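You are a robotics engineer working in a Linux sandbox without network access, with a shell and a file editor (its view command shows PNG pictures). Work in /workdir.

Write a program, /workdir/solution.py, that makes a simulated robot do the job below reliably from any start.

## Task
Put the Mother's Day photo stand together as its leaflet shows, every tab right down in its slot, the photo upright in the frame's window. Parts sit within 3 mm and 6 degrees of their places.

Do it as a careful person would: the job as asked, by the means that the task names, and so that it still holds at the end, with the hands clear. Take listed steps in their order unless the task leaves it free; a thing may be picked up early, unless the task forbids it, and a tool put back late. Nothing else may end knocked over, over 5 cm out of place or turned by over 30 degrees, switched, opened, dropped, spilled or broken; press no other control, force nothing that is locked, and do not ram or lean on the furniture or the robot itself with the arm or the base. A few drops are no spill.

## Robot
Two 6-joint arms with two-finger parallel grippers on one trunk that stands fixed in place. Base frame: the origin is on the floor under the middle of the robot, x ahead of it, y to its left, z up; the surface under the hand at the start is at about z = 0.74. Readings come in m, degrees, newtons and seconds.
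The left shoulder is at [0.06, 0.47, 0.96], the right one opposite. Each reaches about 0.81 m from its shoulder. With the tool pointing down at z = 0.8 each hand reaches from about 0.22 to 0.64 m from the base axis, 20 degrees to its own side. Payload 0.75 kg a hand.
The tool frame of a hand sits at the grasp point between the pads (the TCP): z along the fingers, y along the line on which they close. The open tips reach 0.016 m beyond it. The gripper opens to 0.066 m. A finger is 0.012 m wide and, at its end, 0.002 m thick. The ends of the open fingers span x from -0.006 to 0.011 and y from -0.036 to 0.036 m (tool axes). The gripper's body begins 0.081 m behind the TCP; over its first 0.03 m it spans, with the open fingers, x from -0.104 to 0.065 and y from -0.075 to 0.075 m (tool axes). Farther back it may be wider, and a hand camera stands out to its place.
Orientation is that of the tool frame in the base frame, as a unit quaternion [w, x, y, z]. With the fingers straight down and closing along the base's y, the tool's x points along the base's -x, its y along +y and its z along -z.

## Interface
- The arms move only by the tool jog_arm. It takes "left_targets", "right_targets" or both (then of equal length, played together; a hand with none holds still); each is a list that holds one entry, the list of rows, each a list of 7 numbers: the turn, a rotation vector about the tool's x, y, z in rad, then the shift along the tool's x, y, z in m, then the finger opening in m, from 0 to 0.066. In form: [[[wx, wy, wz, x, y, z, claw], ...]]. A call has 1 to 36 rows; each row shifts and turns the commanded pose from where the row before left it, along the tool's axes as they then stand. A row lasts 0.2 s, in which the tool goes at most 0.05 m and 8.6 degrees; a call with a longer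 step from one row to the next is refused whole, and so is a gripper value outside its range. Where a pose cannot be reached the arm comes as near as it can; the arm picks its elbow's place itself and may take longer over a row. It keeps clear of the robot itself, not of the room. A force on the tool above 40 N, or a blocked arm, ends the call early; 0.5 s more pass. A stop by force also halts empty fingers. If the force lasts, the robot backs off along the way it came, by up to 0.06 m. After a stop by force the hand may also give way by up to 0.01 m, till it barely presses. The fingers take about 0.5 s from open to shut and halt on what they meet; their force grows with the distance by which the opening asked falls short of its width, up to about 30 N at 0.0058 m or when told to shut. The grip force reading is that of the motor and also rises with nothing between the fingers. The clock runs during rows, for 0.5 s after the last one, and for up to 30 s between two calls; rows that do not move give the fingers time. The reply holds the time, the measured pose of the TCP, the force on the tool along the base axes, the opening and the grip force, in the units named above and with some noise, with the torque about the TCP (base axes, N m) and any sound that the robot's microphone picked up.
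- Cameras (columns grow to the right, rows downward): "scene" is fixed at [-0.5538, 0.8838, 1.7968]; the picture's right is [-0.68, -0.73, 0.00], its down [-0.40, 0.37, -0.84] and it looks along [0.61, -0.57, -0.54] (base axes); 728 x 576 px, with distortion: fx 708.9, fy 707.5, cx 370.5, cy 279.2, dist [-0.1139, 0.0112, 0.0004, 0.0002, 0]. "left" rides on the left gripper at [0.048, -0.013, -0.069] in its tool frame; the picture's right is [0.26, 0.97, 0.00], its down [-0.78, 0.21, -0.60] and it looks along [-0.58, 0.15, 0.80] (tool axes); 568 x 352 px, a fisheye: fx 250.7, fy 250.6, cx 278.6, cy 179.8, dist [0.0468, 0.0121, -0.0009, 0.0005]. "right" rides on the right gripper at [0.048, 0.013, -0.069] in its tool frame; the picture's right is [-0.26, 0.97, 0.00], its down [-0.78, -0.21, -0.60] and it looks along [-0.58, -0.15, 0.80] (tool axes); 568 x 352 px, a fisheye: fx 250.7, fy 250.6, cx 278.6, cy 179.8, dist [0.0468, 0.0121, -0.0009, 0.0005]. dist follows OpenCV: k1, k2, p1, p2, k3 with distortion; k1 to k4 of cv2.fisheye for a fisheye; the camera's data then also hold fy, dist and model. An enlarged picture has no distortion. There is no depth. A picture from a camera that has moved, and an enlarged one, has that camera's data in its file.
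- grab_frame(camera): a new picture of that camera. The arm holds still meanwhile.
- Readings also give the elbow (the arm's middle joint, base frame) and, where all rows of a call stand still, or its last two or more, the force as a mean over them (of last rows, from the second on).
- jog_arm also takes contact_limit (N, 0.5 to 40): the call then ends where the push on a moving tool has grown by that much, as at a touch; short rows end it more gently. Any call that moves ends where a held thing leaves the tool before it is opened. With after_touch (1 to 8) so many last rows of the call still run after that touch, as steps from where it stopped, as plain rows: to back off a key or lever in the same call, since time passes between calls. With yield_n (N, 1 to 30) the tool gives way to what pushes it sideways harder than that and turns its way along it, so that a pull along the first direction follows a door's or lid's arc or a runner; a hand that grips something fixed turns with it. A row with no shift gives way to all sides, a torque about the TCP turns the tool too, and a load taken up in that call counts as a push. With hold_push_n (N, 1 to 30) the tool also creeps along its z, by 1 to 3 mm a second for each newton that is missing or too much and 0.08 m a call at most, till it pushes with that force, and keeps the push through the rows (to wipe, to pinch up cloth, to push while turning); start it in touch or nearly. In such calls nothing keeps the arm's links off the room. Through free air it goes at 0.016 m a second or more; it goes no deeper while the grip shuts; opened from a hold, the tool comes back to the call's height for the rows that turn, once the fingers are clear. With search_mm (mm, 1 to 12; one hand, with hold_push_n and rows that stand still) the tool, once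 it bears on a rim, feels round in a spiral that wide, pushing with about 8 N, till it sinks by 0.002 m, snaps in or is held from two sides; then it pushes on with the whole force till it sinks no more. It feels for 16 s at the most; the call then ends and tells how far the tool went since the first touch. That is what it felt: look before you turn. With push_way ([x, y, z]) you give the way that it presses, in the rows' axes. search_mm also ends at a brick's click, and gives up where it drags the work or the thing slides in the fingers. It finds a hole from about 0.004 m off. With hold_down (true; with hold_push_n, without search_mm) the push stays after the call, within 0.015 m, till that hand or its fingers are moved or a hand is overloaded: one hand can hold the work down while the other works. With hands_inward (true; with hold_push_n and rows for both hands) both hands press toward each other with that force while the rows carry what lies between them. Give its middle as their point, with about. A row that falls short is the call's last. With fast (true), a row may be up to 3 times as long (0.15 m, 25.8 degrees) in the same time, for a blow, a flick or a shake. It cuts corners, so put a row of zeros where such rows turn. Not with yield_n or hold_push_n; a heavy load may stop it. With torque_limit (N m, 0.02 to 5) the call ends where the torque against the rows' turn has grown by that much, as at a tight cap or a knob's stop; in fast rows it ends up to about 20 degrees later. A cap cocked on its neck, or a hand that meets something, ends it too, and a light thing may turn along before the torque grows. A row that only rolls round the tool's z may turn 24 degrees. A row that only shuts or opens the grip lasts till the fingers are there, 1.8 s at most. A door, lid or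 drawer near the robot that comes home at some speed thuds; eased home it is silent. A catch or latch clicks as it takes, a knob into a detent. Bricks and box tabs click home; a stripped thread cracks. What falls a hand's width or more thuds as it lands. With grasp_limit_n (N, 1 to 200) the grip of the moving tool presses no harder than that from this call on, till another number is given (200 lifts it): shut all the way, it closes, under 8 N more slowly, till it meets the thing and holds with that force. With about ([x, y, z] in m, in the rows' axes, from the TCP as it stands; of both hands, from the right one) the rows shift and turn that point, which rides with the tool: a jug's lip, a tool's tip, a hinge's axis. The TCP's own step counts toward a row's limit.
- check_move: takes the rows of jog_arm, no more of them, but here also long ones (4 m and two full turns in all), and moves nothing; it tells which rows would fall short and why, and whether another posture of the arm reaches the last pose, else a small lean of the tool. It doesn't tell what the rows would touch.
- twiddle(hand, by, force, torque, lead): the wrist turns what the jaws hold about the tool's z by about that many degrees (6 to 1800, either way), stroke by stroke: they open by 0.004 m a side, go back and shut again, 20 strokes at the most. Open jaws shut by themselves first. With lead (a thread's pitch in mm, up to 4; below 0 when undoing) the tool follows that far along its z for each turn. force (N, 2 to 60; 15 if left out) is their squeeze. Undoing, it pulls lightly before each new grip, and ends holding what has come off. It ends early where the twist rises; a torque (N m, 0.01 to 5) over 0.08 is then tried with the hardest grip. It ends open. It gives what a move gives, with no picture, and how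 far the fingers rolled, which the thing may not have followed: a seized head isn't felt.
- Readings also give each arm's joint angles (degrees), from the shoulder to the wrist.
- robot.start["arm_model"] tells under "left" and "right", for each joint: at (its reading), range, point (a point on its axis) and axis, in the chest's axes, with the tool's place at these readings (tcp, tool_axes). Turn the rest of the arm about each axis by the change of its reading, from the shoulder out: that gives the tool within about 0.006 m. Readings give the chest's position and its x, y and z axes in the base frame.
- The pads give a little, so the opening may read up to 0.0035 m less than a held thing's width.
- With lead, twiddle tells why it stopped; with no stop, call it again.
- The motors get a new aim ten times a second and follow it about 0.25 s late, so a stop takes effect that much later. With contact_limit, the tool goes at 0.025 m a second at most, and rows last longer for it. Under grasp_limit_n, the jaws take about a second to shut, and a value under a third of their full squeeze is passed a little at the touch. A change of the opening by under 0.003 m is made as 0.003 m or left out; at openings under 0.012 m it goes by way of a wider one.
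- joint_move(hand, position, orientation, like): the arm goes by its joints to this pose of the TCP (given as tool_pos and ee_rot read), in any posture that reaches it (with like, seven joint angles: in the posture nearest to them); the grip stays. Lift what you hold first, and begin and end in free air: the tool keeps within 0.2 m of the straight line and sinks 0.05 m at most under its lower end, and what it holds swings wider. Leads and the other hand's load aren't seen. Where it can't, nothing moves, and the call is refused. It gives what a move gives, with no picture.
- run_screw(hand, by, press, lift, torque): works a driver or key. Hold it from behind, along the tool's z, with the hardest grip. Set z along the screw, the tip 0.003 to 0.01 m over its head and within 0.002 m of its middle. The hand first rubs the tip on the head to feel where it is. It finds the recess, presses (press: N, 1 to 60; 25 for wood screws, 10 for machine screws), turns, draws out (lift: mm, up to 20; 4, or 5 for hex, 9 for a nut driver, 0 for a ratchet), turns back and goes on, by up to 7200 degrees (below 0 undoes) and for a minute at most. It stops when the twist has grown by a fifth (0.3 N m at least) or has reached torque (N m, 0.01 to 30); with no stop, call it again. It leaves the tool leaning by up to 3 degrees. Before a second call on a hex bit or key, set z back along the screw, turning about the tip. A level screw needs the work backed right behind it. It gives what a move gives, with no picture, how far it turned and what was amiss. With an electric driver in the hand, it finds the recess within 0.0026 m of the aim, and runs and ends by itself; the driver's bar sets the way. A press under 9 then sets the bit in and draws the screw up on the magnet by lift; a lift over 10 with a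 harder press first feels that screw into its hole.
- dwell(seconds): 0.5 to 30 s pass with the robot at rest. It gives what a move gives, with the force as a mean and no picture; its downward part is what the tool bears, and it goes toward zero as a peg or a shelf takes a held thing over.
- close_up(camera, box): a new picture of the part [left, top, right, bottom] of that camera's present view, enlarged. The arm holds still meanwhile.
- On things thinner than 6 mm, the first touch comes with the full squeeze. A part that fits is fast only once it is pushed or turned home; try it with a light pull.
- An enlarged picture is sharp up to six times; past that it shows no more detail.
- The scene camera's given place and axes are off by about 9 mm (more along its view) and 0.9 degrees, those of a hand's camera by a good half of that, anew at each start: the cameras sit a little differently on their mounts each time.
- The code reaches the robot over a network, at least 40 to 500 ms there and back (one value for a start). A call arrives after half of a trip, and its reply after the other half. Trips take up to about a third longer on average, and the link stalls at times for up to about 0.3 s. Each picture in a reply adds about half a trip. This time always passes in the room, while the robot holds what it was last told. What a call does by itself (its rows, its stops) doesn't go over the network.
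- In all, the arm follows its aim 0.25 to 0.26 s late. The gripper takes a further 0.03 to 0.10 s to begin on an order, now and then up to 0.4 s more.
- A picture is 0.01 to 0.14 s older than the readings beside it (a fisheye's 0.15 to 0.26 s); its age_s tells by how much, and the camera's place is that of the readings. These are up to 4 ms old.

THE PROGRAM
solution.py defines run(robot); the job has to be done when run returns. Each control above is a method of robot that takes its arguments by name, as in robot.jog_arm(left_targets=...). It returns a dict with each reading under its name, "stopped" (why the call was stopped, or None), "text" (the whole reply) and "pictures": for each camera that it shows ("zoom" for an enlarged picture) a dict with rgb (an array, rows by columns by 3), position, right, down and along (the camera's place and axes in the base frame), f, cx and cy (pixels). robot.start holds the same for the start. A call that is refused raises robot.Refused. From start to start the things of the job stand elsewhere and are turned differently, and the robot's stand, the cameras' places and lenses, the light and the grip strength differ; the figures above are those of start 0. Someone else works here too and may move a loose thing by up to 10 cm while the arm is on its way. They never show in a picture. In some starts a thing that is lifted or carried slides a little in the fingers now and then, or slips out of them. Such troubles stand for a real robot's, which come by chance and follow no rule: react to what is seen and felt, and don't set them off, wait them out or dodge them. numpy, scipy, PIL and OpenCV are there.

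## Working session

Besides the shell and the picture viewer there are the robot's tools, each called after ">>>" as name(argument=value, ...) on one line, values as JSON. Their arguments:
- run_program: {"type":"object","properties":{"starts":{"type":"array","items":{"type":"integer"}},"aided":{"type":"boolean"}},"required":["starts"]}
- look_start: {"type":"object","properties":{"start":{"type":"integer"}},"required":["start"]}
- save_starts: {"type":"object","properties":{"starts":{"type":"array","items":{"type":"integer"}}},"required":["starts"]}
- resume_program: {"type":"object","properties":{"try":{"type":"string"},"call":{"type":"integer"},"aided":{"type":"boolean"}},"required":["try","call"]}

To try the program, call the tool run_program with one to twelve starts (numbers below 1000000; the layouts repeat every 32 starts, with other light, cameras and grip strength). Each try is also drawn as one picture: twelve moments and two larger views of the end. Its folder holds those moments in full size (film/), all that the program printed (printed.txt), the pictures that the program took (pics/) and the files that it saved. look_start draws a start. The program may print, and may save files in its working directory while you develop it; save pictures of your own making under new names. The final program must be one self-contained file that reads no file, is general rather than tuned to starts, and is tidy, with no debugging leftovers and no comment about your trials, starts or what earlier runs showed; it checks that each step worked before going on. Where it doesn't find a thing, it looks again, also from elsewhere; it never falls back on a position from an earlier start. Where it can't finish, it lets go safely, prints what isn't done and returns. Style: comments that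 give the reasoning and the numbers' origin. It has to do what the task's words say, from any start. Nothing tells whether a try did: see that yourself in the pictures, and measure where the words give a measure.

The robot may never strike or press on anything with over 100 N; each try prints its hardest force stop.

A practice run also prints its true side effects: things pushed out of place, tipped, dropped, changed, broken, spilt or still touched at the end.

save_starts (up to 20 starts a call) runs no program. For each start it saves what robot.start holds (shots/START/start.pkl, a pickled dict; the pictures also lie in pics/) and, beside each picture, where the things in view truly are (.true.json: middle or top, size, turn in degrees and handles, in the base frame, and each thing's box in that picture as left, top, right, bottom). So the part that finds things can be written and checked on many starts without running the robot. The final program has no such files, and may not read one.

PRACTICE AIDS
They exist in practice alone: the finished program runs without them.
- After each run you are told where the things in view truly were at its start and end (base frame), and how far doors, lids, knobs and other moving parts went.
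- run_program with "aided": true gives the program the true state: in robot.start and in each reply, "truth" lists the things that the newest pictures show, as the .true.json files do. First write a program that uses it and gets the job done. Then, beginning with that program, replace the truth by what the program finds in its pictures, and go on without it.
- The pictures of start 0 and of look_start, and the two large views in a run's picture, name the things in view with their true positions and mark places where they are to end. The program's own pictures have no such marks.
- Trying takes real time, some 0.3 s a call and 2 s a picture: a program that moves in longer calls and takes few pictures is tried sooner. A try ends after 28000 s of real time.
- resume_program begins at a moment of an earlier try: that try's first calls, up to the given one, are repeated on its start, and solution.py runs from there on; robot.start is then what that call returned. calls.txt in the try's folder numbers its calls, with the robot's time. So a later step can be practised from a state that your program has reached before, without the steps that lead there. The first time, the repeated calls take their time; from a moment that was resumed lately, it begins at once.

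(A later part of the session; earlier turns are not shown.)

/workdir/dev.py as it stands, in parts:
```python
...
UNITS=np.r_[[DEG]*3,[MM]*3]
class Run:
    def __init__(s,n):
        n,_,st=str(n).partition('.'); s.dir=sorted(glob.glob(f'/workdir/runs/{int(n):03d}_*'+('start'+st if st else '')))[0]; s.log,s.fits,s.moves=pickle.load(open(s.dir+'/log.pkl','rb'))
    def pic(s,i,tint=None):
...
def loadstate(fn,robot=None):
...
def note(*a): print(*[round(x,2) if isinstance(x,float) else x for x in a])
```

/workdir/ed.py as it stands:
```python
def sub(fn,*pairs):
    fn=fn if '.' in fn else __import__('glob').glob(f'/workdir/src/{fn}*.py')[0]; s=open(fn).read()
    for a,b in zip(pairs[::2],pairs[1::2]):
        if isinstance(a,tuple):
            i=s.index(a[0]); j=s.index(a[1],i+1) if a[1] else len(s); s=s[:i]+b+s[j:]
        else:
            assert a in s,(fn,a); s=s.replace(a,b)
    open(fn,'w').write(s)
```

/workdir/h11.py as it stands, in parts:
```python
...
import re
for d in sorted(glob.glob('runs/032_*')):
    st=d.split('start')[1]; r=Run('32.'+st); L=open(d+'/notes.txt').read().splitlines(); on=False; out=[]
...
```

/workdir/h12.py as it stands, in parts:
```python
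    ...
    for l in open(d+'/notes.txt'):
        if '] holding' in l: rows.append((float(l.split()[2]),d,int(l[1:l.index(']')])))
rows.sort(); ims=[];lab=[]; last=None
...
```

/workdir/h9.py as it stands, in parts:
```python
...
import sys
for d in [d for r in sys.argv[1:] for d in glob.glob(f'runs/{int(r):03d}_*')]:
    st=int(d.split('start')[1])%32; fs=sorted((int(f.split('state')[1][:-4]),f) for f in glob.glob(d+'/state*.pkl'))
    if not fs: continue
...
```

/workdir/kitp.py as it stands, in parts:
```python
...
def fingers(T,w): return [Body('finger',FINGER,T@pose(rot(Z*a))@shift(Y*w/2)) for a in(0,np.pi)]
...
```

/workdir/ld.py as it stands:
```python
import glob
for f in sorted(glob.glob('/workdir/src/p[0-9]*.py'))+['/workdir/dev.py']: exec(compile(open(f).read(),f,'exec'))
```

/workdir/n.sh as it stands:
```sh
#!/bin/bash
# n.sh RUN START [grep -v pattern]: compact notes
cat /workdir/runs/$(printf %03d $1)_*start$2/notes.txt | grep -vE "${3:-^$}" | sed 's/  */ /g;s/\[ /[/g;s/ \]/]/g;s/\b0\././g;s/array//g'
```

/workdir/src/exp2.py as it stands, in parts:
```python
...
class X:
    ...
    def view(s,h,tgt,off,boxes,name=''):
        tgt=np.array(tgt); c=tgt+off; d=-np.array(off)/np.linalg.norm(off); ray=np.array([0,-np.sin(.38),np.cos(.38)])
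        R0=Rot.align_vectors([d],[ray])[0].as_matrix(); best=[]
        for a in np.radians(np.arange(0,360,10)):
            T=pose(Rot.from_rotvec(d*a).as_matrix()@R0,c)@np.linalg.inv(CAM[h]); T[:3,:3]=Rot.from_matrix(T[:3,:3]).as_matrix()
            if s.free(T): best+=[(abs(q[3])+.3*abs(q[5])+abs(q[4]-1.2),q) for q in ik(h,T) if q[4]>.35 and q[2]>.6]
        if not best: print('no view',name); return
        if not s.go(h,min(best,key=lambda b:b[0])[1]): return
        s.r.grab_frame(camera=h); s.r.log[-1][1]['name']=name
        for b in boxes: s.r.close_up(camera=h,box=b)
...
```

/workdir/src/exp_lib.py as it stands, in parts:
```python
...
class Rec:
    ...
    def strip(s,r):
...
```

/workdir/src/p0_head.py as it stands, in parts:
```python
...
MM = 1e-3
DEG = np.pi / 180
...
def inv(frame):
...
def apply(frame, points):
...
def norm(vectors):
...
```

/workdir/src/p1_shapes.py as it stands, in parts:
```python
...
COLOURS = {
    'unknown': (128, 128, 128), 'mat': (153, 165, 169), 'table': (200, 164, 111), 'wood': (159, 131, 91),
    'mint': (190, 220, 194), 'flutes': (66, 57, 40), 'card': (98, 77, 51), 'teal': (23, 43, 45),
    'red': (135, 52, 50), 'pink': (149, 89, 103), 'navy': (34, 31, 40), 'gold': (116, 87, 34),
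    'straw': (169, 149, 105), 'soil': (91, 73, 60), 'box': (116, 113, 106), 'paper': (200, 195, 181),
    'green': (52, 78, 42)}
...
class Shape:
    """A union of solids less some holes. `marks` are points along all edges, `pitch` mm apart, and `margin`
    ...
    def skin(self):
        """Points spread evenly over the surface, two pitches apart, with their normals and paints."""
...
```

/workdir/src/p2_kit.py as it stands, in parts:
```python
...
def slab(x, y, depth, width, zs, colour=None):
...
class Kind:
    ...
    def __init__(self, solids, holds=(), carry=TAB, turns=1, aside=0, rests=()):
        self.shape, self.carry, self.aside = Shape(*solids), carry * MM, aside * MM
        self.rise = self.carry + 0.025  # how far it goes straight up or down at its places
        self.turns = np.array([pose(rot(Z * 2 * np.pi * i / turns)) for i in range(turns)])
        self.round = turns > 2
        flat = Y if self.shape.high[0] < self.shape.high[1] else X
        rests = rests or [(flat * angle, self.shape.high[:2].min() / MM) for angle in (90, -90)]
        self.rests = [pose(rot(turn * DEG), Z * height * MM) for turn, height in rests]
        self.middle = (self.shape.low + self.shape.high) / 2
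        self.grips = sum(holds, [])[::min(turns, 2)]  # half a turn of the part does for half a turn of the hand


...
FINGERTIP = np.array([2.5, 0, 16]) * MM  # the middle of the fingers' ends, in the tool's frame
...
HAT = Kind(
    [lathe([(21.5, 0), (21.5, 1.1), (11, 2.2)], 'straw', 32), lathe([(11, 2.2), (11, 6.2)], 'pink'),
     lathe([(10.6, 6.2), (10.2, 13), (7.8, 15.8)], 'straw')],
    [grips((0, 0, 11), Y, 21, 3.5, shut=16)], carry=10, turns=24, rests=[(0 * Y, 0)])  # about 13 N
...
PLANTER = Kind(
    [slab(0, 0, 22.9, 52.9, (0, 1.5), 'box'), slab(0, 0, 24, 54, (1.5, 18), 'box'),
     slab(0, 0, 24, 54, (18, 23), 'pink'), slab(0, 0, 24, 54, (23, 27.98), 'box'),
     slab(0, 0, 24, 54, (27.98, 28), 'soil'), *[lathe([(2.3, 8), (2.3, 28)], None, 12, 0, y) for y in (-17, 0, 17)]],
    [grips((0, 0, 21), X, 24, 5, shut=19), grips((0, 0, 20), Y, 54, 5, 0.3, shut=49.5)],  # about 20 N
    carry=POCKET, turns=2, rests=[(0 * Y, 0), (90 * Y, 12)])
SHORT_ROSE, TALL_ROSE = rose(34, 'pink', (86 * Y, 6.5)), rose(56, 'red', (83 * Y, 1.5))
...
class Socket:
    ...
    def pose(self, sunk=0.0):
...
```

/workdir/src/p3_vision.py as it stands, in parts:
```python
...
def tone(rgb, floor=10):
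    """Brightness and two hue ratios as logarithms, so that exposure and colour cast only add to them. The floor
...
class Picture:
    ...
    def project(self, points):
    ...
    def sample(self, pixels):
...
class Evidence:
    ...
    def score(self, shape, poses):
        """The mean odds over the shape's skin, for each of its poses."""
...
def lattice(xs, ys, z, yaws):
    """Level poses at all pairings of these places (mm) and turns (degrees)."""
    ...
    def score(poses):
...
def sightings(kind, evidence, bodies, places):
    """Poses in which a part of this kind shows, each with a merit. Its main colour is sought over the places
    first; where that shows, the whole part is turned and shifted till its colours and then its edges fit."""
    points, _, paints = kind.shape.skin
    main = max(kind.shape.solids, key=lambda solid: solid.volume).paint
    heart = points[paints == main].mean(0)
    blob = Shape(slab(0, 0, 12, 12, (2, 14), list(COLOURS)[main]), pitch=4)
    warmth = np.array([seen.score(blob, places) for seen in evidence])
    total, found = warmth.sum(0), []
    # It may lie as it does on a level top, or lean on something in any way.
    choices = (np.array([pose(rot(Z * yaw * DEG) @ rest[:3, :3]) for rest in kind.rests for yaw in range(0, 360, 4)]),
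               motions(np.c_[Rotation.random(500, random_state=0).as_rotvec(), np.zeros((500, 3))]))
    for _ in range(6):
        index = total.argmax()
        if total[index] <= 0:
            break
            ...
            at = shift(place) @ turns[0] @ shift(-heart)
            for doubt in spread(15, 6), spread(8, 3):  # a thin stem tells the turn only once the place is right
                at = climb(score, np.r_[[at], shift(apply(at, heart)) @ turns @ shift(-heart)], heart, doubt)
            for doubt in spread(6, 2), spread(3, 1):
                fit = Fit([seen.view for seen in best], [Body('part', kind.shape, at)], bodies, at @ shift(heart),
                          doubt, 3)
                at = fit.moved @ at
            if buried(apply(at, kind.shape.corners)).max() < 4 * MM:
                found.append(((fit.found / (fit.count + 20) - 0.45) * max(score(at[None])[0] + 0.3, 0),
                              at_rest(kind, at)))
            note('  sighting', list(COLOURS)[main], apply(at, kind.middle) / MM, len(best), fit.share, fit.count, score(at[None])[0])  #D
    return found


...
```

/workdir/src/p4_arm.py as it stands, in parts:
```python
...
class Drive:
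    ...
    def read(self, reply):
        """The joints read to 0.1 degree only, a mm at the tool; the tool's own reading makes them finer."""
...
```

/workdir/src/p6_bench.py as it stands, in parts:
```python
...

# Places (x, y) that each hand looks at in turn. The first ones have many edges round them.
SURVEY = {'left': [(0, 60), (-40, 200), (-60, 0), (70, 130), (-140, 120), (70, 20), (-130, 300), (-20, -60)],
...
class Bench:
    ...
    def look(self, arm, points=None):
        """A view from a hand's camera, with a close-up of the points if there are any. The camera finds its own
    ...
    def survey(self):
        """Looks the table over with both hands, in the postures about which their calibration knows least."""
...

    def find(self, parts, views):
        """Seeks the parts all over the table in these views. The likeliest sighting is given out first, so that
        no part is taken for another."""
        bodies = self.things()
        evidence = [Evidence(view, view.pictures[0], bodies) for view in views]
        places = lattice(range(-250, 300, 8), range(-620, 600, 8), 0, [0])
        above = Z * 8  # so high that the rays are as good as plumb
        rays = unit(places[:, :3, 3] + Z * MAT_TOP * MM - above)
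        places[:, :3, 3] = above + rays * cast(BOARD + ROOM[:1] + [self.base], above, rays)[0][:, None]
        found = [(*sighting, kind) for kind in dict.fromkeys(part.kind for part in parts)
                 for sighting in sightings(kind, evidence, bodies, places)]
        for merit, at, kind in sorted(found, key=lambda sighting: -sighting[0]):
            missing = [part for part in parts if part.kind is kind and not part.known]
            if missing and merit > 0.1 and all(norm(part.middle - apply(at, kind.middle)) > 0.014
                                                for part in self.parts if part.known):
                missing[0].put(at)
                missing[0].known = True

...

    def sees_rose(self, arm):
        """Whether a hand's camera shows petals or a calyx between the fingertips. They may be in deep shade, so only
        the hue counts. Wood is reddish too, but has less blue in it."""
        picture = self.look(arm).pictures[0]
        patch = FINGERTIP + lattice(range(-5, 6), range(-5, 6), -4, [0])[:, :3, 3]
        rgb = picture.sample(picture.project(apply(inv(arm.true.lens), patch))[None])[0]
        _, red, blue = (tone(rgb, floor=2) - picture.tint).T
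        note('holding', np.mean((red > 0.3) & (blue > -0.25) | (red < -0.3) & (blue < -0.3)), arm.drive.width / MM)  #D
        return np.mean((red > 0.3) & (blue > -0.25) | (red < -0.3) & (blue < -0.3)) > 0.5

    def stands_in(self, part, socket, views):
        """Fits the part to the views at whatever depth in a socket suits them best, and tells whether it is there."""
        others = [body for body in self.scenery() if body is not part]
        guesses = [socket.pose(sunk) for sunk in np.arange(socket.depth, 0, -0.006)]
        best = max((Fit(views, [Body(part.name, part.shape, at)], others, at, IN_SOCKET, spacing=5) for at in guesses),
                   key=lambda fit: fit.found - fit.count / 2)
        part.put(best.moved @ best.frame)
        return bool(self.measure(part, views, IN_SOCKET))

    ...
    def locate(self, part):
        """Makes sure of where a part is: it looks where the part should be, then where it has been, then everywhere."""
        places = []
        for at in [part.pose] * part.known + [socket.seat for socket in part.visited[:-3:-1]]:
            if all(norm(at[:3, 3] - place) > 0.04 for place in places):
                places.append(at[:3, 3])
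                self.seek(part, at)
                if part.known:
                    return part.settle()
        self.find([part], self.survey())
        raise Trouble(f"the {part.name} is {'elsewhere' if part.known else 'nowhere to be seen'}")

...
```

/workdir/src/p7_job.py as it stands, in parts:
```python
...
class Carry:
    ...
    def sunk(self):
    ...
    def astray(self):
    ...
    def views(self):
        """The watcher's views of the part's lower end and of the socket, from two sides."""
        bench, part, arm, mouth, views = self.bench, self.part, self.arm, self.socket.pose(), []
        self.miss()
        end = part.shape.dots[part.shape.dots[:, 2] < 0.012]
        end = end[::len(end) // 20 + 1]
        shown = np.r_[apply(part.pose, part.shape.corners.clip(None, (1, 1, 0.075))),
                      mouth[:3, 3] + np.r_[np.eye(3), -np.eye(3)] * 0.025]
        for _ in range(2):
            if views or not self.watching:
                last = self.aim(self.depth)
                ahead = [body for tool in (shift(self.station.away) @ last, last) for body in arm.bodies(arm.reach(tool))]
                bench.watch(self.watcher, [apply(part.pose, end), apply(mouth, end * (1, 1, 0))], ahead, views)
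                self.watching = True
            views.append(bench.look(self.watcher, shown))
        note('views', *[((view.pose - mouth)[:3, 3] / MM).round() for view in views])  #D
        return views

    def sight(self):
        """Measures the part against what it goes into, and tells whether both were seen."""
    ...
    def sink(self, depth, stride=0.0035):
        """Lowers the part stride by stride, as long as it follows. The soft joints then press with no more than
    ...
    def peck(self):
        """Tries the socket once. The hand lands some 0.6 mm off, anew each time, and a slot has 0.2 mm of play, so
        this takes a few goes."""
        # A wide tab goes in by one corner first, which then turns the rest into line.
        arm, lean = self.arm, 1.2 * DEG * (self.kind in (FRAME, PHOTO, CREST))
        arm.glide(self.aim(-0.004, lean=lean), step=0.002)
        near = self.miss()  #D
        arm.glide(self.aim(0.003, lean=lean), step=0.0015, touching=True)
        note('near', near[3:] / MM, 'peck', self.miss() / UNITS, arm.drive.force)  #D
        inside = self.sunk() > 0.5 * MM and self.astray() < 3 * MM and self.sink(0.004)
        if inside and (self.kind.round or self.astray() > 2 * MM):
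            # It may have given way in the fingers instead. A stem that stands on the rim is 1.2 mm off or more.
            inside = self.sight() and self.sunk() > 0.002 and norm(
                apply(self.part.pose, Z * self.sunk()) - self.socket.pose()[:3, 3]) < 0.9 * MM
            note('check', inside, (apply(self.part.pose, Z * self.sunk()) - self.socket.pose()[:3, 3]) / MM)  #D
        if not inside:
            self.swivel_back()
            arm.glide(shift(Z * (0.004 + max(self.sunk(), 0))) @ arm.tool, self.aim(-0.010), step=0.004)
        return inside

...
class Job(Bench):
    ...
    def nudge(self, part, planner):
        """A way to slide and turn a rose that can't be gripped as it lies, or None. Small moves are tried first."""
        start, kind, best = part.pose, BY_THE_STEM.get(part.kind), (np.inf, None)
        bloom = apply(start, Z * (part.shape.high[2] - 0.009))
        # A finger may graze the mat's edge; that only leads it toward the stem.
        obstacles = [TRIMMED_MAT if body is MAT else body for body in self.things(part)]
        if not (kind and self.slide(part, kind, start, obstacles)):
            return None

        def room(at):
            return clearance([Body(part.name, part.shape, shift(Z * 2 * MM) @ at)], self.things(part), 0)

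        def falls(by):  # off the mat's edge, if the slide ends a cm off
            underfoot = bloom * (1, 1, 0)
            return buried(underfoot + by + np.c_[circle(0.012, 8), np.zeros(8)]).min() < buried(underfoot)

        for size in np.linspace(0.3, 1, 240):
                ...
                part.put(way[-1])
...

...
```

View /workdir/view/a.png

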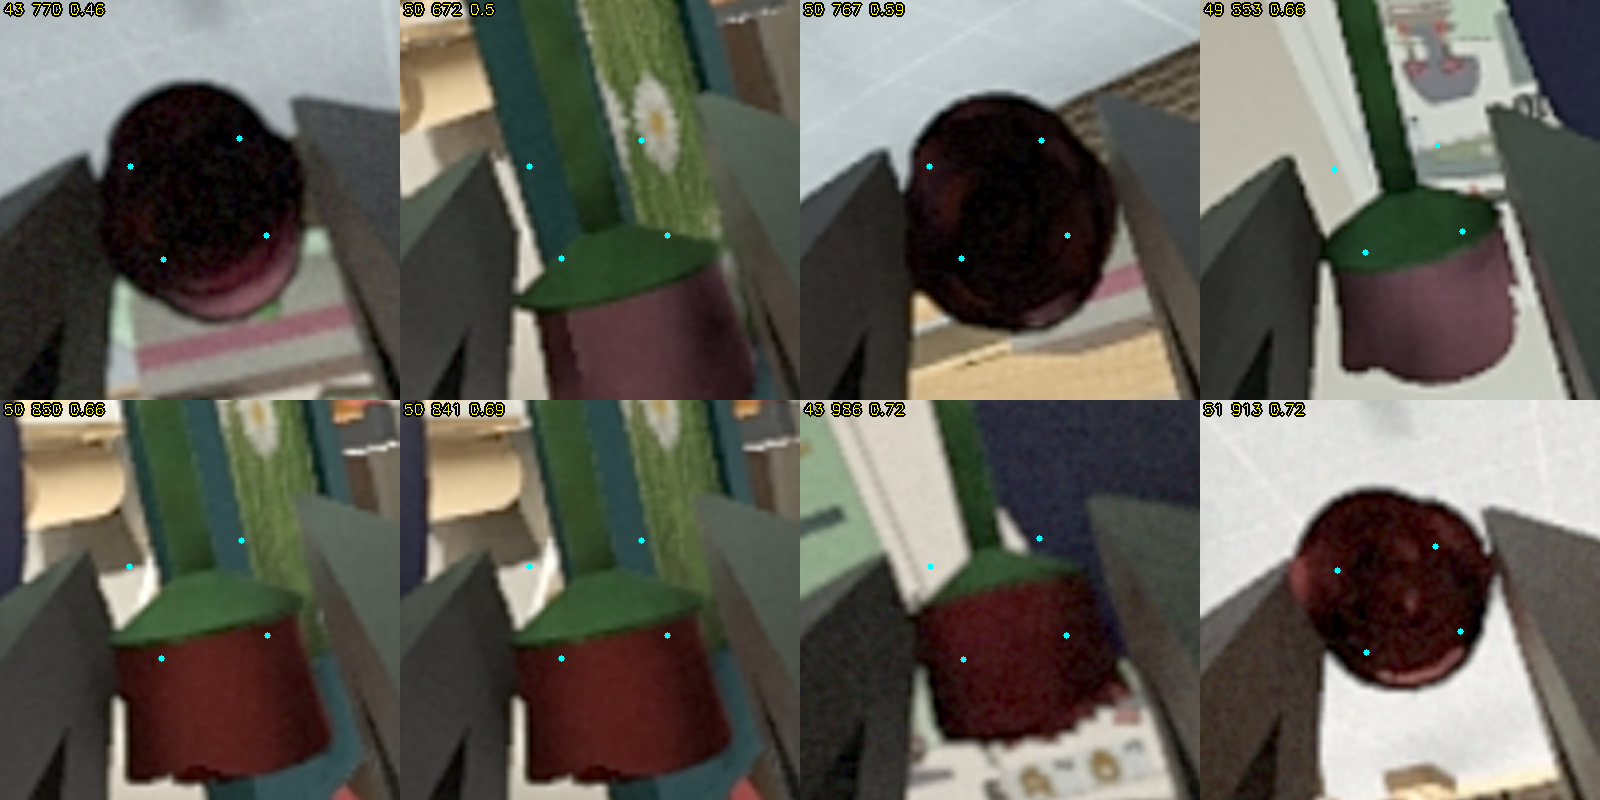

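```bash
cd /workdir && cat > st4.py <<'E'
import glob,re,sys,numpy as np
num=lambda s:np.array(re.findall(r'-?\d+\.?\d*',s),float); F=lambda a:','.join(f'{x:.1f}' for x in a)
for f in sorted(glob.glob(f'runs/{int(sys.argv[1]):03d}_*/notes.txt')):
    L=[l.split(' ',1)[1].strip() for l in open(f) if l.startswith('[') and 'fit' not in l and 'views' not in l]; out=[]; name=''
    for i,l in enumerate(L):
        if l.startswith('ADVANCE'): name=l
        if sys.argv[2] not in name: continue
        if l.startswith('near'): out.append(' | p '+F(num(l.split('peck')[1])[3:6]))
        if l.startswith('sink') and not out[-1].startswith((' c',' s')): out.append(' s'+F(num(l)[5:6]))
        if l.startswith('check '): out.append(f" c{l[6]} {F(num(l)[:2])} z{F(num(L[i-1])[5:6])} t{np.hypot(*num(L[i-1])[:2]):.0f}")
    if len(out)>3: print(f[14:16],''.join(out))
E
python3 st4.py 32 hat
```

```text
33  | p 0.1,-0.7,-0.3 | p 1.3,-0.3,1.6 | p -0.7,-0.5,-0.2 | p 0.6,-0.2,-2.8 s-7.9 cF 0.7,-0.6 z-7.9 t1 | p 0.2,-0.8,-2.2 s-7.7 cF 1.5,2.5 z-8.4 t4 | p 1.0,0.3,-0.7 s-0.6 | p 1.0,-1.0,0.3 | p 0.5,-1.5,-0.0 | p 0.5,-1.3,0.3 | p 1.2,-1.5,-0.3 | p -0.4,-1.2,-0.4 | p 1.0,-0.4,0.3 | p 0.3,-0.5,-0.2 | p 0.9,0.5,-2.1 s-5.3 cT 0.1,-0.1 z-5.1 t0
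50  | p 0.6,-1.2,0.1 | p 0.4,0.3,-5.7 cF -0.5,-1.4 z-5.0 t2 | p 0.5,0.9,-5.1 cF -0.8,1.7 z-5.7 t3 | p -1.1,-0.6,-2.3 s-4.0 cT 0.2,-0.6 z-8.9 t1
51  | p -0.1,-0.1,-2.5 s-6.6 cF 1.0,-1.9 z-6.5 t1 | p 1.6,1.3,-1.0 s-0.9 | p 0.7,0.6,-2.8 s-5.7 cF 0.9,-0.2 z-5.4 t1 | p 2.3,0.9,-0.4 | p 0.7,1.3,-0.3 | p 0.6,0.8,-2.0 s-6.6 cT 0.1,-0.9 z-6.2 t1
62  | p -0.6,0.3,-4.1 cF -1.1,0.8 z-2.6 t1 | p -1.1,-0.0,-4.2 cF 1.6,-0.6 z-4.7 t2 | p 1.2,0.6,-0.4 | p 1.2,-0.3,0.3 | p 2.4,0.0,2.1 | p 0.4,0.2,-3.0 s-6.4 cT -0.8,-0.4 z-7.4 t2
63  | p -0.3,-0.9,-3.5 s-7.8 cF 0.9,-1.3 z-8.0 t2 | p -0.7,-0.3,-6.5 cF 0.8,-0.4 z-7.1 t2 | p 1.1,-0.1,-0.4 | p 0.1,-0.2,-3.3 s-7.6 cF 0.8,-0.6 z-8.0 t2 | p 0.8,0.4,0.2 | p 1.9,1.1,0.2 | p 0.9,1.1,-0.0 | p -0.3,0.0,-3.6 s-7.1 cF 0.9,-0.1 z-7.8 t0 | p 1.9,0.4,-0.2 | p 0.1,0.0,-3.7 s-7.9 cT 0.3,0.3 z-7.8 t0
88  | p -0.7,-0.2,-2.5 s-5.8 cF 0.8,1.4 z-6.3 t1 | p 0.1,-1.7,-0.3 | p 0.1,0.6,-3.9 s-6.5 cF 1.3,1.6 z-6.7 t2 | p 0.5,0.6,-2.0 s-4.9 cF 1.3,0.6 z-5.0 t1 | p 0.5,-0.6,-2.5 s-6.8 cT -0.6,0.2 z-6.7 t0
```

```bash
cd /workdir && ./n.sh 32 33 | awk -F'[][]' '$2>=355 && $2<=363' | grep -E 'fit|views' | cut -c1-100; python3 st4.py 32 rose | cut -c1-600
```

```text
[357] fit352 cam .23 31 [.01 .02 .01 .06 -.05 .09]
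[361] fit353 cam .88 107 [.01 .03 .03 .08 .06 -.09]
[362] views [-83. -113. 41.] [37. -122. 107.]
[362] fit354 base .93 241 [-. . -.13 -.09 -.02 .]
[362] fit355 dress form .79 403 [.52 -.56 .16 .21 -.27 .87]
[362] fit356 dress form .68 202 [-. . -. .16 -.09 .25]
[362] fit357 dress form .88 139 [. . -. -. .16 -.29]
[362] fit358 dress form .59 51 [. . -. .01 .01 -.01]
[362] fit359 dress form .84 86 [. . . .05 . -.02]
[362] fit360 hat .55 347 [.94 -2.63 -1.26 .34 1.36 -.88]
33  | p 3.2,0.8,-1.2 | p 0.2,0.7,-3.0 s-7.7 cT -0.6,0.5 z-7.6 t1 | p -0.3,-0.0,-2.2 s-5.0 cT -0.3,0.4 z-5.0 t1 | p 1.1,-0.6,-3.1 s-6.5 cT 0.1,-0.3 z-6.4 t1
38  | p 0.8,0.8,-1.7 s-5.0 cT -0.2,-0.1 z-5.6 t1 | p 0.2,-0.2,-2.9 s-6.1 cT -0.2,0.2 z-6.0 t0 | p 0.2,-0.2,-2.7 s-7.0 cT 0.6,-0.6 z-6.5 t1
43  | p 0.7,-0.3,-2.5 s-8.0 cT -0.6,0.0 z-7.7 t2 | p 0.3,-0.0,-3.1 s-5.6 cT -0.5,-0.2 z-6.2 t0 | p -0.3,-1.0,-0.9 s-3.8 cT 0.5,0.4 z-7.7 t1 | p -2.1,-0.4,-0.6 s-3.4 cF 6.5,-4.9 z-0.1 t8 | p -0.8,-0.4,-2.2 s-5.5 cF 1.9,-0.1 z-4.0 t1 | p -0.4,-0.5,-2.3 s-5.5 cF 1.6,-1.7 z-5.9 t1 | p -0.5,0.6,-2.9 s-6.8 cF 0.7,-0.6 z-6.9 t0 | p -0.1,-1.5,-3.5 s-7.1 cT -0.0,0.6 z-6.6 t1
44  | p -0.9,0.0,-2.8 s-7.6 cF -0.6,1.4 z-8.3 t1 | p 0.4,-0.8,-2.7 s-5.6 cT -0.4,-0.2 z-6.0 t1 | p 0.5,0.4,-2.2 s-5.6 cT 0.4,0.1 z-5.1 t1 | p 0.6,0.3,-2.8 s-6.3 cF -0.5,2.7 z-6.0 t2 | p 0.3,-0.9,-3.3 s-7.8 cF -0.6,1.5 z-8.1 t2 | p -0.2,-0.6,-3.6 s-5.8 cF 0.8,-2.3 z-6.4 t1 | p 0.4,1.2,-2.3 s-5.0 cT 0.8,-0.1 z-4.1 t0
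46  | p -1.3,-0.6,-3.0 s-7.2 cT 0.0,-0.5 z-6.9 t1 | p 0.3,-0.3,-2.6 s-5.8 cF -1.9,0.5 z0.7 t3 | p 0.3,-0.6,-2.9 s-6.7 cT -0.0,-0.1 z-6.9 t2 | p -0.3,0.2,-3.6 s-6.2 cT 0.8,-0.2 z-6.3 t1
49  | p 0.3,-0.3,-2.6 s-5.8 cF -1.5,-0.0 z-3.8 t3 | p -0.3,1.0,-2.7 s-5.6 cF 0.3,-2.3 z-6.5 t0 | p 0.2,0.1,-3.3 s-6.2 cT -0.7,-0.3 z-5.5 t1 | p 0.5,1.4,-5.2 cT -0.2,-0.8 z-5.2 t1 | p -0.0,-0.9,-1.0 s-2.0 | p 0.5,0.2,-3.4 s-6.8 cT -0.2,0.6 z-6.7 t2
50  | p -1.4,0.1,-3.2 s-5.3 cF -2.0,0.2 z-0.4 t1 | p -0.6,0.4,-2.1 s-5.4 cF -1.4,0.4 z-0.3 t1 | p 0.1,0.3,-3.3 s-6.4 cT -0.0,0.7 z-6.3 t1 | p -0.1,-0.5,-2.0 s-4.5 cT -0.1,0.2 z-3.7 t1 | p 0.6,1.9,-0.6 s-2.6 cF 1.7,2.8 z-5.3 t1 | p -0.3,2.8,-0.1 | p -0.3,0.3,-2.5 s-4.6 cT -0.2,0.4 z-4.7 t1
51  | p 0.1,-0.5,-3.4 s-7.1 cT -0.6,-0.7 z-7.2 t0 | p 0.4,-0.3,-2.4 s-5.8 cT -0.7,-0.3 z-6.1 t0 | p -1.2,1.2,-4.0 s-8.1 cT -0.6,0.4 z-7.9 t1
52  | p 0.8,0.1,-2.9 s-6.1 cT 0.6,0.2 z-5.4 t2 | p 0.2,-0.7,-1.9 s-4.3 cT -0.1,-0.2 z-4.3 t1 | p 0.3,-0.8,-3.1 s-8.0 cT 0.7,-0.2 z-7.5 t1
62  | p 1.4,-0.9,-3.7 s-7.3 cT -0.2,-0.1 z-7.3 t2 | p 0.6,0.1,-2.5 s-6.9 cT 0.3,-0.5 z-6.8 t1 | p 0.7,-0.8,-3.0 s-7.3 cT 0.3,-0.5 z-7.4 t1
63  | p -0.2,-0.3,-2.5 s-6.1 cT -0.6,0.1 z-6.1 t1 | p -1.3,1.0,-3.0 s-7.0 cT -0.1,0.2 z-7.0 t2 | p -0.5,-0.6,-3.9 s-8.7 cT -0.4,-0.3 z-8.6 t1
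88  | p 0.4,-0.3,-3.0 s-6.0 cT 0.3,-0.1 z-6.0 t1 | p 1.3,0.6,-4.5 cT -0.6,-0.1 z-4.3 t0 | p 0.7,0.1,-3.4 s-6.3 cT -0.7,0.2 z-6.6 t0
```

```bash
cd /workdir && ./n.sh 32 49 | awk -F'[][]' '$2>=551 && $2<=560' | grep -E 'fit|views|seen' | grep -v cam | cut -c1-100; ./n.sh 32 44 | awk -F'[][]' '$2>=1195 && $2<=1204' | grep -E 'fit|views|seen' | grep -v cam| cut -c1-100
```

```text
[551] views [-54. 187. 245.] [-108. 190. 37.]
[551] fit497 base .80 478 [-. . -.16 .2 -.26 .]
[551] fit498 planter .86 621 [-.27 .22 -.08 -.23 .36 .5]
[551] fit499 planter .94 247 [. . -. .11 .38 -.63]
[551] fit500 planter .95 266 [. . .01 .79 .9 -.47]
[551] fit501 planter .97 207 [. . -. .01 .01 -.01]
[551] fit502 planter .96 215 [. . .01 -. .02 -.01]
[551] fit503 first short rose .86 64 [.05 .67 -.17 .59 -.11 -.58]
[551] seen True True [-.02 -.32 .19 -.3 2.32 -6.53]
[559] views [-108. 190. 36.] [-26. 171. 210.]
[559] fit507 base .90 343 [. . .35 .2 .32 .]
[559] fit508 planter .85 483 [.2 -.26 -.26 -.63 .29 .04]
[559] fit509 planter .97 246 [. . .01 .8 .87 -.49]
[559] fit510 planter .87 172 [. . -. .01 -.03 .18]
[559] fit511 planter .97 222 [. . .01 -. .03 -.02]
[559] fit512 planter .97 120 [. . -. .01 -. .01]
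[559] fit513 first short rose .66 102 [-.22 .89 .83 .6 .39 .06]
[559] seen True True [-.39 -1.64 -.29 1.8 .53 6.12]
[1195] views [-83. 141. 142.] [-71. 244. 38.]
[1195] fit972 base .88 354 [-. -. .21 .7 3.44 .]
[1195] fit973 planter .92 415 [.5 -.86 .65 -.29 -.48 -.]
[1195] fit974 planter .92 173 [. . -. -.11 .54 -.87]
[1195] fit975 planter .93 197 [-. . -. -.03 .5 -1.15]
[1195] fit976 planter .95 129 [. . -. .01 .01 -.01]
[1195] fit977 planter .96 173 [-. . . -.01 .01 -.03]
[1195] fit978 tall rose .62 48 [.02 -.69 .18 .57 .08 .18]
[1195] seen True True [-.55 .17 -.88 .85 -2.39 -6.4]
[1202] views [-71. 241. 38.] [-88. 170. 164.]
[1202] fit982 base .85 372 [-. . -.3 -.43 -.07 .]
[1202] fit983 planter .83 453 [-.16 .1 1.22 .08 .78 .22]
[1202] fit984 planter .91 189 [.01 . . .4 1.1 -1.13]
[1202] fit985 planter .84 170 [. . . .11 .13 -.45]
[1202] fit986 planter .97 152 [.01 . . .01 .04 -.01]
[1202] fit987 planter .88 127 [. . . .02 .01 -.01]
[1202] fit988 tall rose .82 79 [.14 .53 .7 .02 .21 -.97]
[1202] seen True True [.98 .31 -1.04 -.19 .16 7.72]
```

```bash
cd /workdir && cat > h13.py <<'E'
exec(open('ld.py').read())
import sys
n=0
for d in sorted(d for r in sys.argv[1:] for d in glob.glob(f'runs/{int(r):03d}_*')):
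    log,fits,moves=pickle.load(open(d+'/log.pkl','rb')); out=[]; last={}
    for k,f in enumerate(fits):
        if min(abs(f['prior'][1,1]-w*(3*DEG)**2) for w in (1,8))<3e-4 and abs(f['prior'][4,4]/f['prior'][3,3]-.1225)<.01:
            nm=f['targets'][0][0]; first=f['call']-last.get(nm,-99)>22; last[nm]=f['call']; s=f['step']/UNITS; n+=first
            if first and (norm(s[[3,5]])>2 or abs(s[1])>3 or f['share']<.45): out.append(f"{nm}@{f['call']} {f['share']:.2f} {s.round(1)}")
    odd=[(i+1,l[2]['stopped'] or [w for w in ('thud','slip','slid','crack','click') if w in l[2]['text']]) for i,l in enumerate(log) if l[2]['stopped'] or any(w in l[2]['text'] for w in ('thud','slip','slid','crack'))]
    if out or odd: print(d[5:],' ; '.join(out).replace('  ',' '),str(odd[:5])[:260])
print(n)
E
python3 h13.py 30 31 32
```

```text
030_start10 hat@292 0.71 [-0.9 -2.  0.2 -1.8 0.4 1.9] ; right letter M@405 0.81 [ 0.2 -0.1 0.1 1.3 0.8 1.9] ; planter@454 0.98 [ 0.1 0.7 0.2 1. -1.3 1.9] ; second short rose@571 0.80 [-0.3 -0.4 1.2 -1.4 1.6 2.4] ; tall rose@624 0.90 [-0.3 -4.9 -0.3 1.5 0.  3.2] [(559, 'stopped in row 1 (right hand): the held thing left the tool; the commanded pose is now the measured one')]
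030_start13 letter O@431 0.78 [-0.1 0.1 -0.  1.5 0.  1.4] ; planter@631 0.93 [ 0. -0. -0.1 0.8 -0.3 2.3] []
030_start15 frame@190 0.94 [ 0.4 0. -0.5 -3.8 -1.1 4.2] ; letter O@386 0.36 [-0.1 -5.2 -0.2 -1.1 0.2 1.8] ; letter O@655 0.38 [-0.  2.7 -0.4 -0.2 1.  1.7] ; left letter M@695 0.89 [-0. -0.1 0.1 -1. -0.1 4.3] ; right letter M@770 0.69 [0.2 0.2 0.1 0.9 0.3 2.1] ; planter@826 0.81 [ 0.2 -0.1 -0.  3.2 -1.3 -0.5] [(495, 'stopped in row 6 (right hand): the force on the tool passed its limit at 40 N (the readings are from after the stop); the commanded pose is now the measured one')]
030_start16 strut@91 0.85 [ 0.3 0.5 -0.9 0.6 0.2 3. ] ; heart crest@193 0.77 [-0.5 0.9 -0.1 -5.3 0.8 3.8] ; letter O@312 0.66 [-0.1 -1.  0. -1.2 -0.2 1.6] ; tall rose@765 0.93 [ 0.8 -4.1 0.6 0.4 -0.4 0.7] [(653, 'stopped in row 1 (right hand): the held thing left the tool; the commanded pose is now the measured one')]
030_start22 hat@294 0.88 [-1.7 -4.6 1.  0.1 0.5 1.8] ; letter O@336 0.80 [ 0.3 -0.8 0.2 1.4 -0.7 2. ] ; tall rose@668 0.90 [ 0.8 -4.3 0.5 1.3 -0.1 0.2] []
030_start23 hat@430 0.74 [-0.9 1.  0.7 -0.7 -0.  3.2] []
030_start26 second short rose@747 0.59 [ 0.1 3.5 -0.8 0.5 -0.1 1.6] []
030_start27 planter@644 0.98 [-0.2 0.7 -0.2 -2.8 0.1 4.7] ; second short rose@921 0.72 [-0.5 6.  0.5 0.7 0.5 -0. ] ; tall rose@974 0.82 [-3. -4.4 -2.3 -1.3 0.2 -0.1] []
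030_start29 strut@132 0.87 [ 0.2 1.1 -0.5 0.8 1.3 4.7] ; frame@167 0.96 [ 0.2 -0.1 0.3 -2.5 0.7 -1.9] ; dress form@266 0.67 [-0.3 -0.2 0.2 -2.4 1.3 3.9] ; letter O@460 0.33 [ 0. -4.3 -0.1 1.5 -0.  2.6] ; left letter M@635 0.40 [ 0.1 0.1 -0.3 -0.2 -0.2 1.9] ; planter@779 0.16 [ 0.1 1.4 0.2 -0.2 -0.7 -0.1] ; tall rose@931 0.80 [-1.5 -4.3 -0.9 -1. -0.2 1.2] [(550, 'stopped in row 7 (right hand): the force on the tool passed its limit at 41 N (the readings are from after the stop); the commanded pose is now the measured one')]
030_start5 photo@198 0.99 [ 0.1 0.1 0.4 -3.2 0.4 3.3] ; dress form@268 0.63 [ 0.  1.1 -0.1 -2.7 0.5 2.8] ; hat@312 0.77 [-0.4 0.3 0.5 2.6 -0.4 1.2] ; letter O@352 0.56 [ 0.2 0.5 0.2 2.3 -0.  1.9] []
030_start8 right letter M@421 0.84 [-0. -1.3 -0.2 2.2 1.4 1.3] []
030_start9 hat@335 0.70 [-0.9 1.3 0.7 0.2 0.5 2.2] ; right letter M@508 0.71 [-0.1 0.1 -0.2 1.7 0.6 1.3] ; second short rose@730 0.70 [ 1.3 1.5 1.3 -1.7 0.5 1.8] ; tall rose@798 0.93 [-0.1 -3.6 -0.4 0.1 0.1 1.1] []
031_start1 letter O@141 0.37 [-0.1 3.2 0.3 1.4 -1.2 -1.6] ; left letter M@187 0.91 [-0. -0.2 0. -0.4 0.  4.1] ; right letter M@268 0.29 [-0.1 -0.5 -0.3 -1.1 0.4 -1.6] []
031_start15 letter O@121 0.37 [ 0.1 3.7 0.2 1.5 -0.7 -0.6] []
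031_start29 letter O@108 0.34 [-0. -0.4 -0.1 0.7 -0.1 0.6] []
031_start6 left letter M@453 0.91 [ 0.7 -3.3 0.1 1.  0.6 0.1] []
032_start33 right letter M@628 0.91 [ 0.1 -0.3 -0.3 1.8 2.5 1.4] ; tall rose@852 0.78 [ 0.9 4.1 -1.1 -0.2 0.4 0.6] []
032_start38 dress form@255 0.72 [-0.3 -0.7 0.1 1.1 0.5 1.9] ; hat@316 0.68 [-1.1 -1.8 0.5 -1.7 -0.8 1.9] ; tall rose@676 0.88 [ 0. -4.4 0.1 -0.1 -1.1 1.3] []
032_start43 left letter M@539 0.95 [-0.1 0.4 0.3 0.8 0.2 2.2] ; tall rose@923 0.11 [-0.1 -2.7 0.4 -0.3 -0.2 -1. ] []
032_start44 strut@119 0.82 [-0.2 2.4 -0.3 -3.6 1.  0. ] ; dress form@353 0.61 [-0. -0.1 0.6 -2.7 0.1 -1.5] ; planter@563 0.90 [ 0. -0.1 -0.1 -0.5 -0.5 2.1] []
032_start46 tall rose@635 0.64 [ 0.  4.4 -2.1 -0.6 0.4 1.6] []
032_start49 hat@266 0.68 [-0.2 -2.8 0.2 0.9 -0.2 2.3] ; right letter M@428 0.97 [ 0.1 0.2 -0.2 0.2 1.1 3.8] []
032_start50 right letter M@531 0.99 [-0.1 -0.4 -0.1 1.5 0.2 1.5] ; planter@578 0.78 [-0. -0.2 -0.1 -1.9 -0.1 1.6] ; second short rose@778 0.69 [ 1.3 -0.2 1.3 -1.4 -0.7 2.3] ; tall rose@830 0.83 [-0.6 4.4 1.  0.9 -0.1 0.3] []
032_start51 left letter M@603 0.98 [-0.3 -2.8 0.1 4.2 0.8 -3.2] ; right letter M@681 0.98 [ 0.9 -1.4 0.4 2.2 0.3 1.5] ; planter@735 0.99 [-0.1 0.7 -0.1 -0.2 0.7 3.5] []
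032_start52 strut@73 0.97 [ 0.1 -0.6 0.2 -2.9 -0.5 1.3] ; dress form@225 0.70 [-0.2 0.1 0.4 -2.9 0.4 -0.7] ; hat@295 0.82 [-1.2 -3.  0.5 -0.4 0.8 1.8] ; tall rose@634 0.91 [-0.  3.9 -0.3 -0.4 0.3 1.6] []
032_start62 hat@293 0.68 [-1.1 -0.6 0.7 1.2 0.2 1.8] ; second short rose@647 0.86 [-0.4 -1.1 -0.7 -0.3 -0.9 2.1] ; tall rose@699 0.84 [-0.3 4.4 0.5 -0.6 0.5 1.3] []
032_start63 hat@344 0.71 [ 0.6 -2.2 -0.5 -0.7 -0.7 2.4] ; left letter M@590 0.98 [ 0. -1.4 0.4 1.8 0.8 1.7] ; planter@730 0.89 [ 0.1 0.1 -0.3 3.7 -0.7 3.5] ; tall rose@929 0.94 [-0.  4.6 -0.3 -1.6 -0.2 2.1] []
032_start88  [(981, 'stopped in row 1 (right hand): the held thing left the tool; the commanded pose is now the measured one')]
351
```

```bash
cd /workdir && python3 - <<'E'
from ed import sub
sub('p2', "        self.grips = sum(holds", """        self.paint = max(self.shape.solids, key=lambda solid: solid.volume).paint
        self.heart = self.shape.skin[0][self.shape.skin[2] == self.paint].mean(0)  # the middle of its main colour
        self.grips = sum(holds""")
sub('p3', ("    points, _, paints = kind.shape.skin\n    main", "    warmth ="), "    heart, blob = kind.heart, Shape(slab(0, 0, 12, 12, (2, 14), list(COLOURS)[kind.paint]), pitch=4)\n",
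"list(COLOURS)[main]", "list(COLOURS)[kind.paint]", "max(score(at[None])[0] + 0.3, 0)", "max(score(at[None])[0] + 0.3, 0.1)")
sub('p6', ("    def sees_rose", "    def stands_in"), '''    def sees_rose(self, arm):
        """Whether a hand's camera shows the bloom in its fingers. That may be in deep shade, so only the hue counts.
        Wood is reddish too, but has less blue in it."""
        picture = self.look(arm).pictures[0]
        patch = apply(arm.hold, arm.held.kind.heart) + lattice(range(-5, 6), range(-5, 6), 0, [0])[:, :3, 3]
        rgb = picture.sample(picture.project(apply(inv(arm.true.lens), patch))[None])[0]
        light, red, blue = (tone(rgb, floor=2) - picture.tint).T
        petals, calyx, hollow = (red > 0.3) & (blue > -0.25), (red < -0.3) & (blue < -0.3), light < np.log(12)
        note('holding', np.mean(petals | calyx | hollow), arm.drive.width / MM)  #D
        return np.mean(petals | calyx | hollow) > 0.4

''',
"def find(self, parts, views):", "def find(self, parts, views, least=CLEAR):", "merit > 0.1 and", "merit > least and",
"self.find([part], self.survey())", "self.find([part], self.survey(), FAINT)",
"# Places (x, y) that each", "CLEAR, FAINT = 0.1, 0.005  # merits of a sighting; a faint one is worth a closer look if there is no other\n\n# Places (x, y) that each")
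sub('p7', """        for _ in range(2):
            if missing := [part for part in self.parts if not part.known]:
                self.find(missing, self.survey())""", """        for least in CLEAR, FAINT:
            if missing := [part for part in self.parts if not part.known]:
                self.find(missing, self.survey(), least)""",
"apply(start, Z * (part.shape.high[2] - 0.009))", "apply(start, part.kind.heart)",
("        inside = self.sunk() > 0.5", "            note('check'"), """        light = self.leg.grip.light
        inside = self.sunk() > 0.5 * MM and self.astray() < 3 * MM and self.sink(0.002 if light else 0.004)
        if inside and (light or self.astray() > 2 * MM):
            # It may have given way in the fingers instead. A stem that stands on the rim is 1.2 mm off or more.
            inside = self.sight() and self.sunk() > 1.2 * MM and not (
                light and norm(apply(self.part.pose, Z * self.sunk()) - self.socket.pose()[:3, 3]) > MM)
""")
E
cat > h14.py <<'E'
exec(open('ld.py').read())
print([k.heart/MM for k in (SHORT_ROSE,TALL_ROSE,HAT,PLANTER)])
vals=[]; emp=[]
for d in sorted(glob.glob('runs/032_*')):
    r=Run('32.'+d.split('start')[1]); J=loadstate(sorted(glob.glob(d+'/state*.pkl'),key=len)[-1]); tints={p[0]:p[1] for f in r.fits for v in f['views'] for p in v[0]}
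    held=[int(l[1:l.index(']')]) for l in open(d+'/notes.txt') if '] holding' in l]
    for c in [i+1 for i,l in enumerate(r.log) if l[0]=='grab_frame' and i>len(r.log)-220]:
        p=r.pic(c); arm=J.arms[r.log[c-1][1]['camera']=='right']
        light,red,blue=(tone(p.sample(p.project(apply(inv(arm.true.lens),FINGERTIP+lattice(range(-5,6),range(-5,6),-4,[0])[:,:3,3]))[None])[0],2)-tints[c]).T
        (vals if c in held else emp).append(np.mean((red > 0.3) & (blue > -0.25)| (red < -0.3) & (blue < -0.3)| (light < np.log(12))))
print(np.sort(vals)[:10],len(vals),np.mean(np.array(emp)>.4),len(emp))
E
OMP_NUM_THREADS=1 python3 h14.py; python3 h9.py 32
```

```text
[array([ 0.  , -0.14, 46.67]), array([-0.05,  0.  , 68.32]), array([-0.01, -0.01,  3.46]), array([0.12, 0.35, 9.2 ])]
[0.5  0.52 0.66 0.68 0.69 0.74 0.74 0.77 0.77 0.78] 85 0.026565464895635674 527
31 tall rose 26 [  84.2  -310.26  752.34] [ 129.77 -252.39  759.49]
18 first short rose 47 [-246.38  -59.71  755.11] [-194.5   -60.55  758.65]
```

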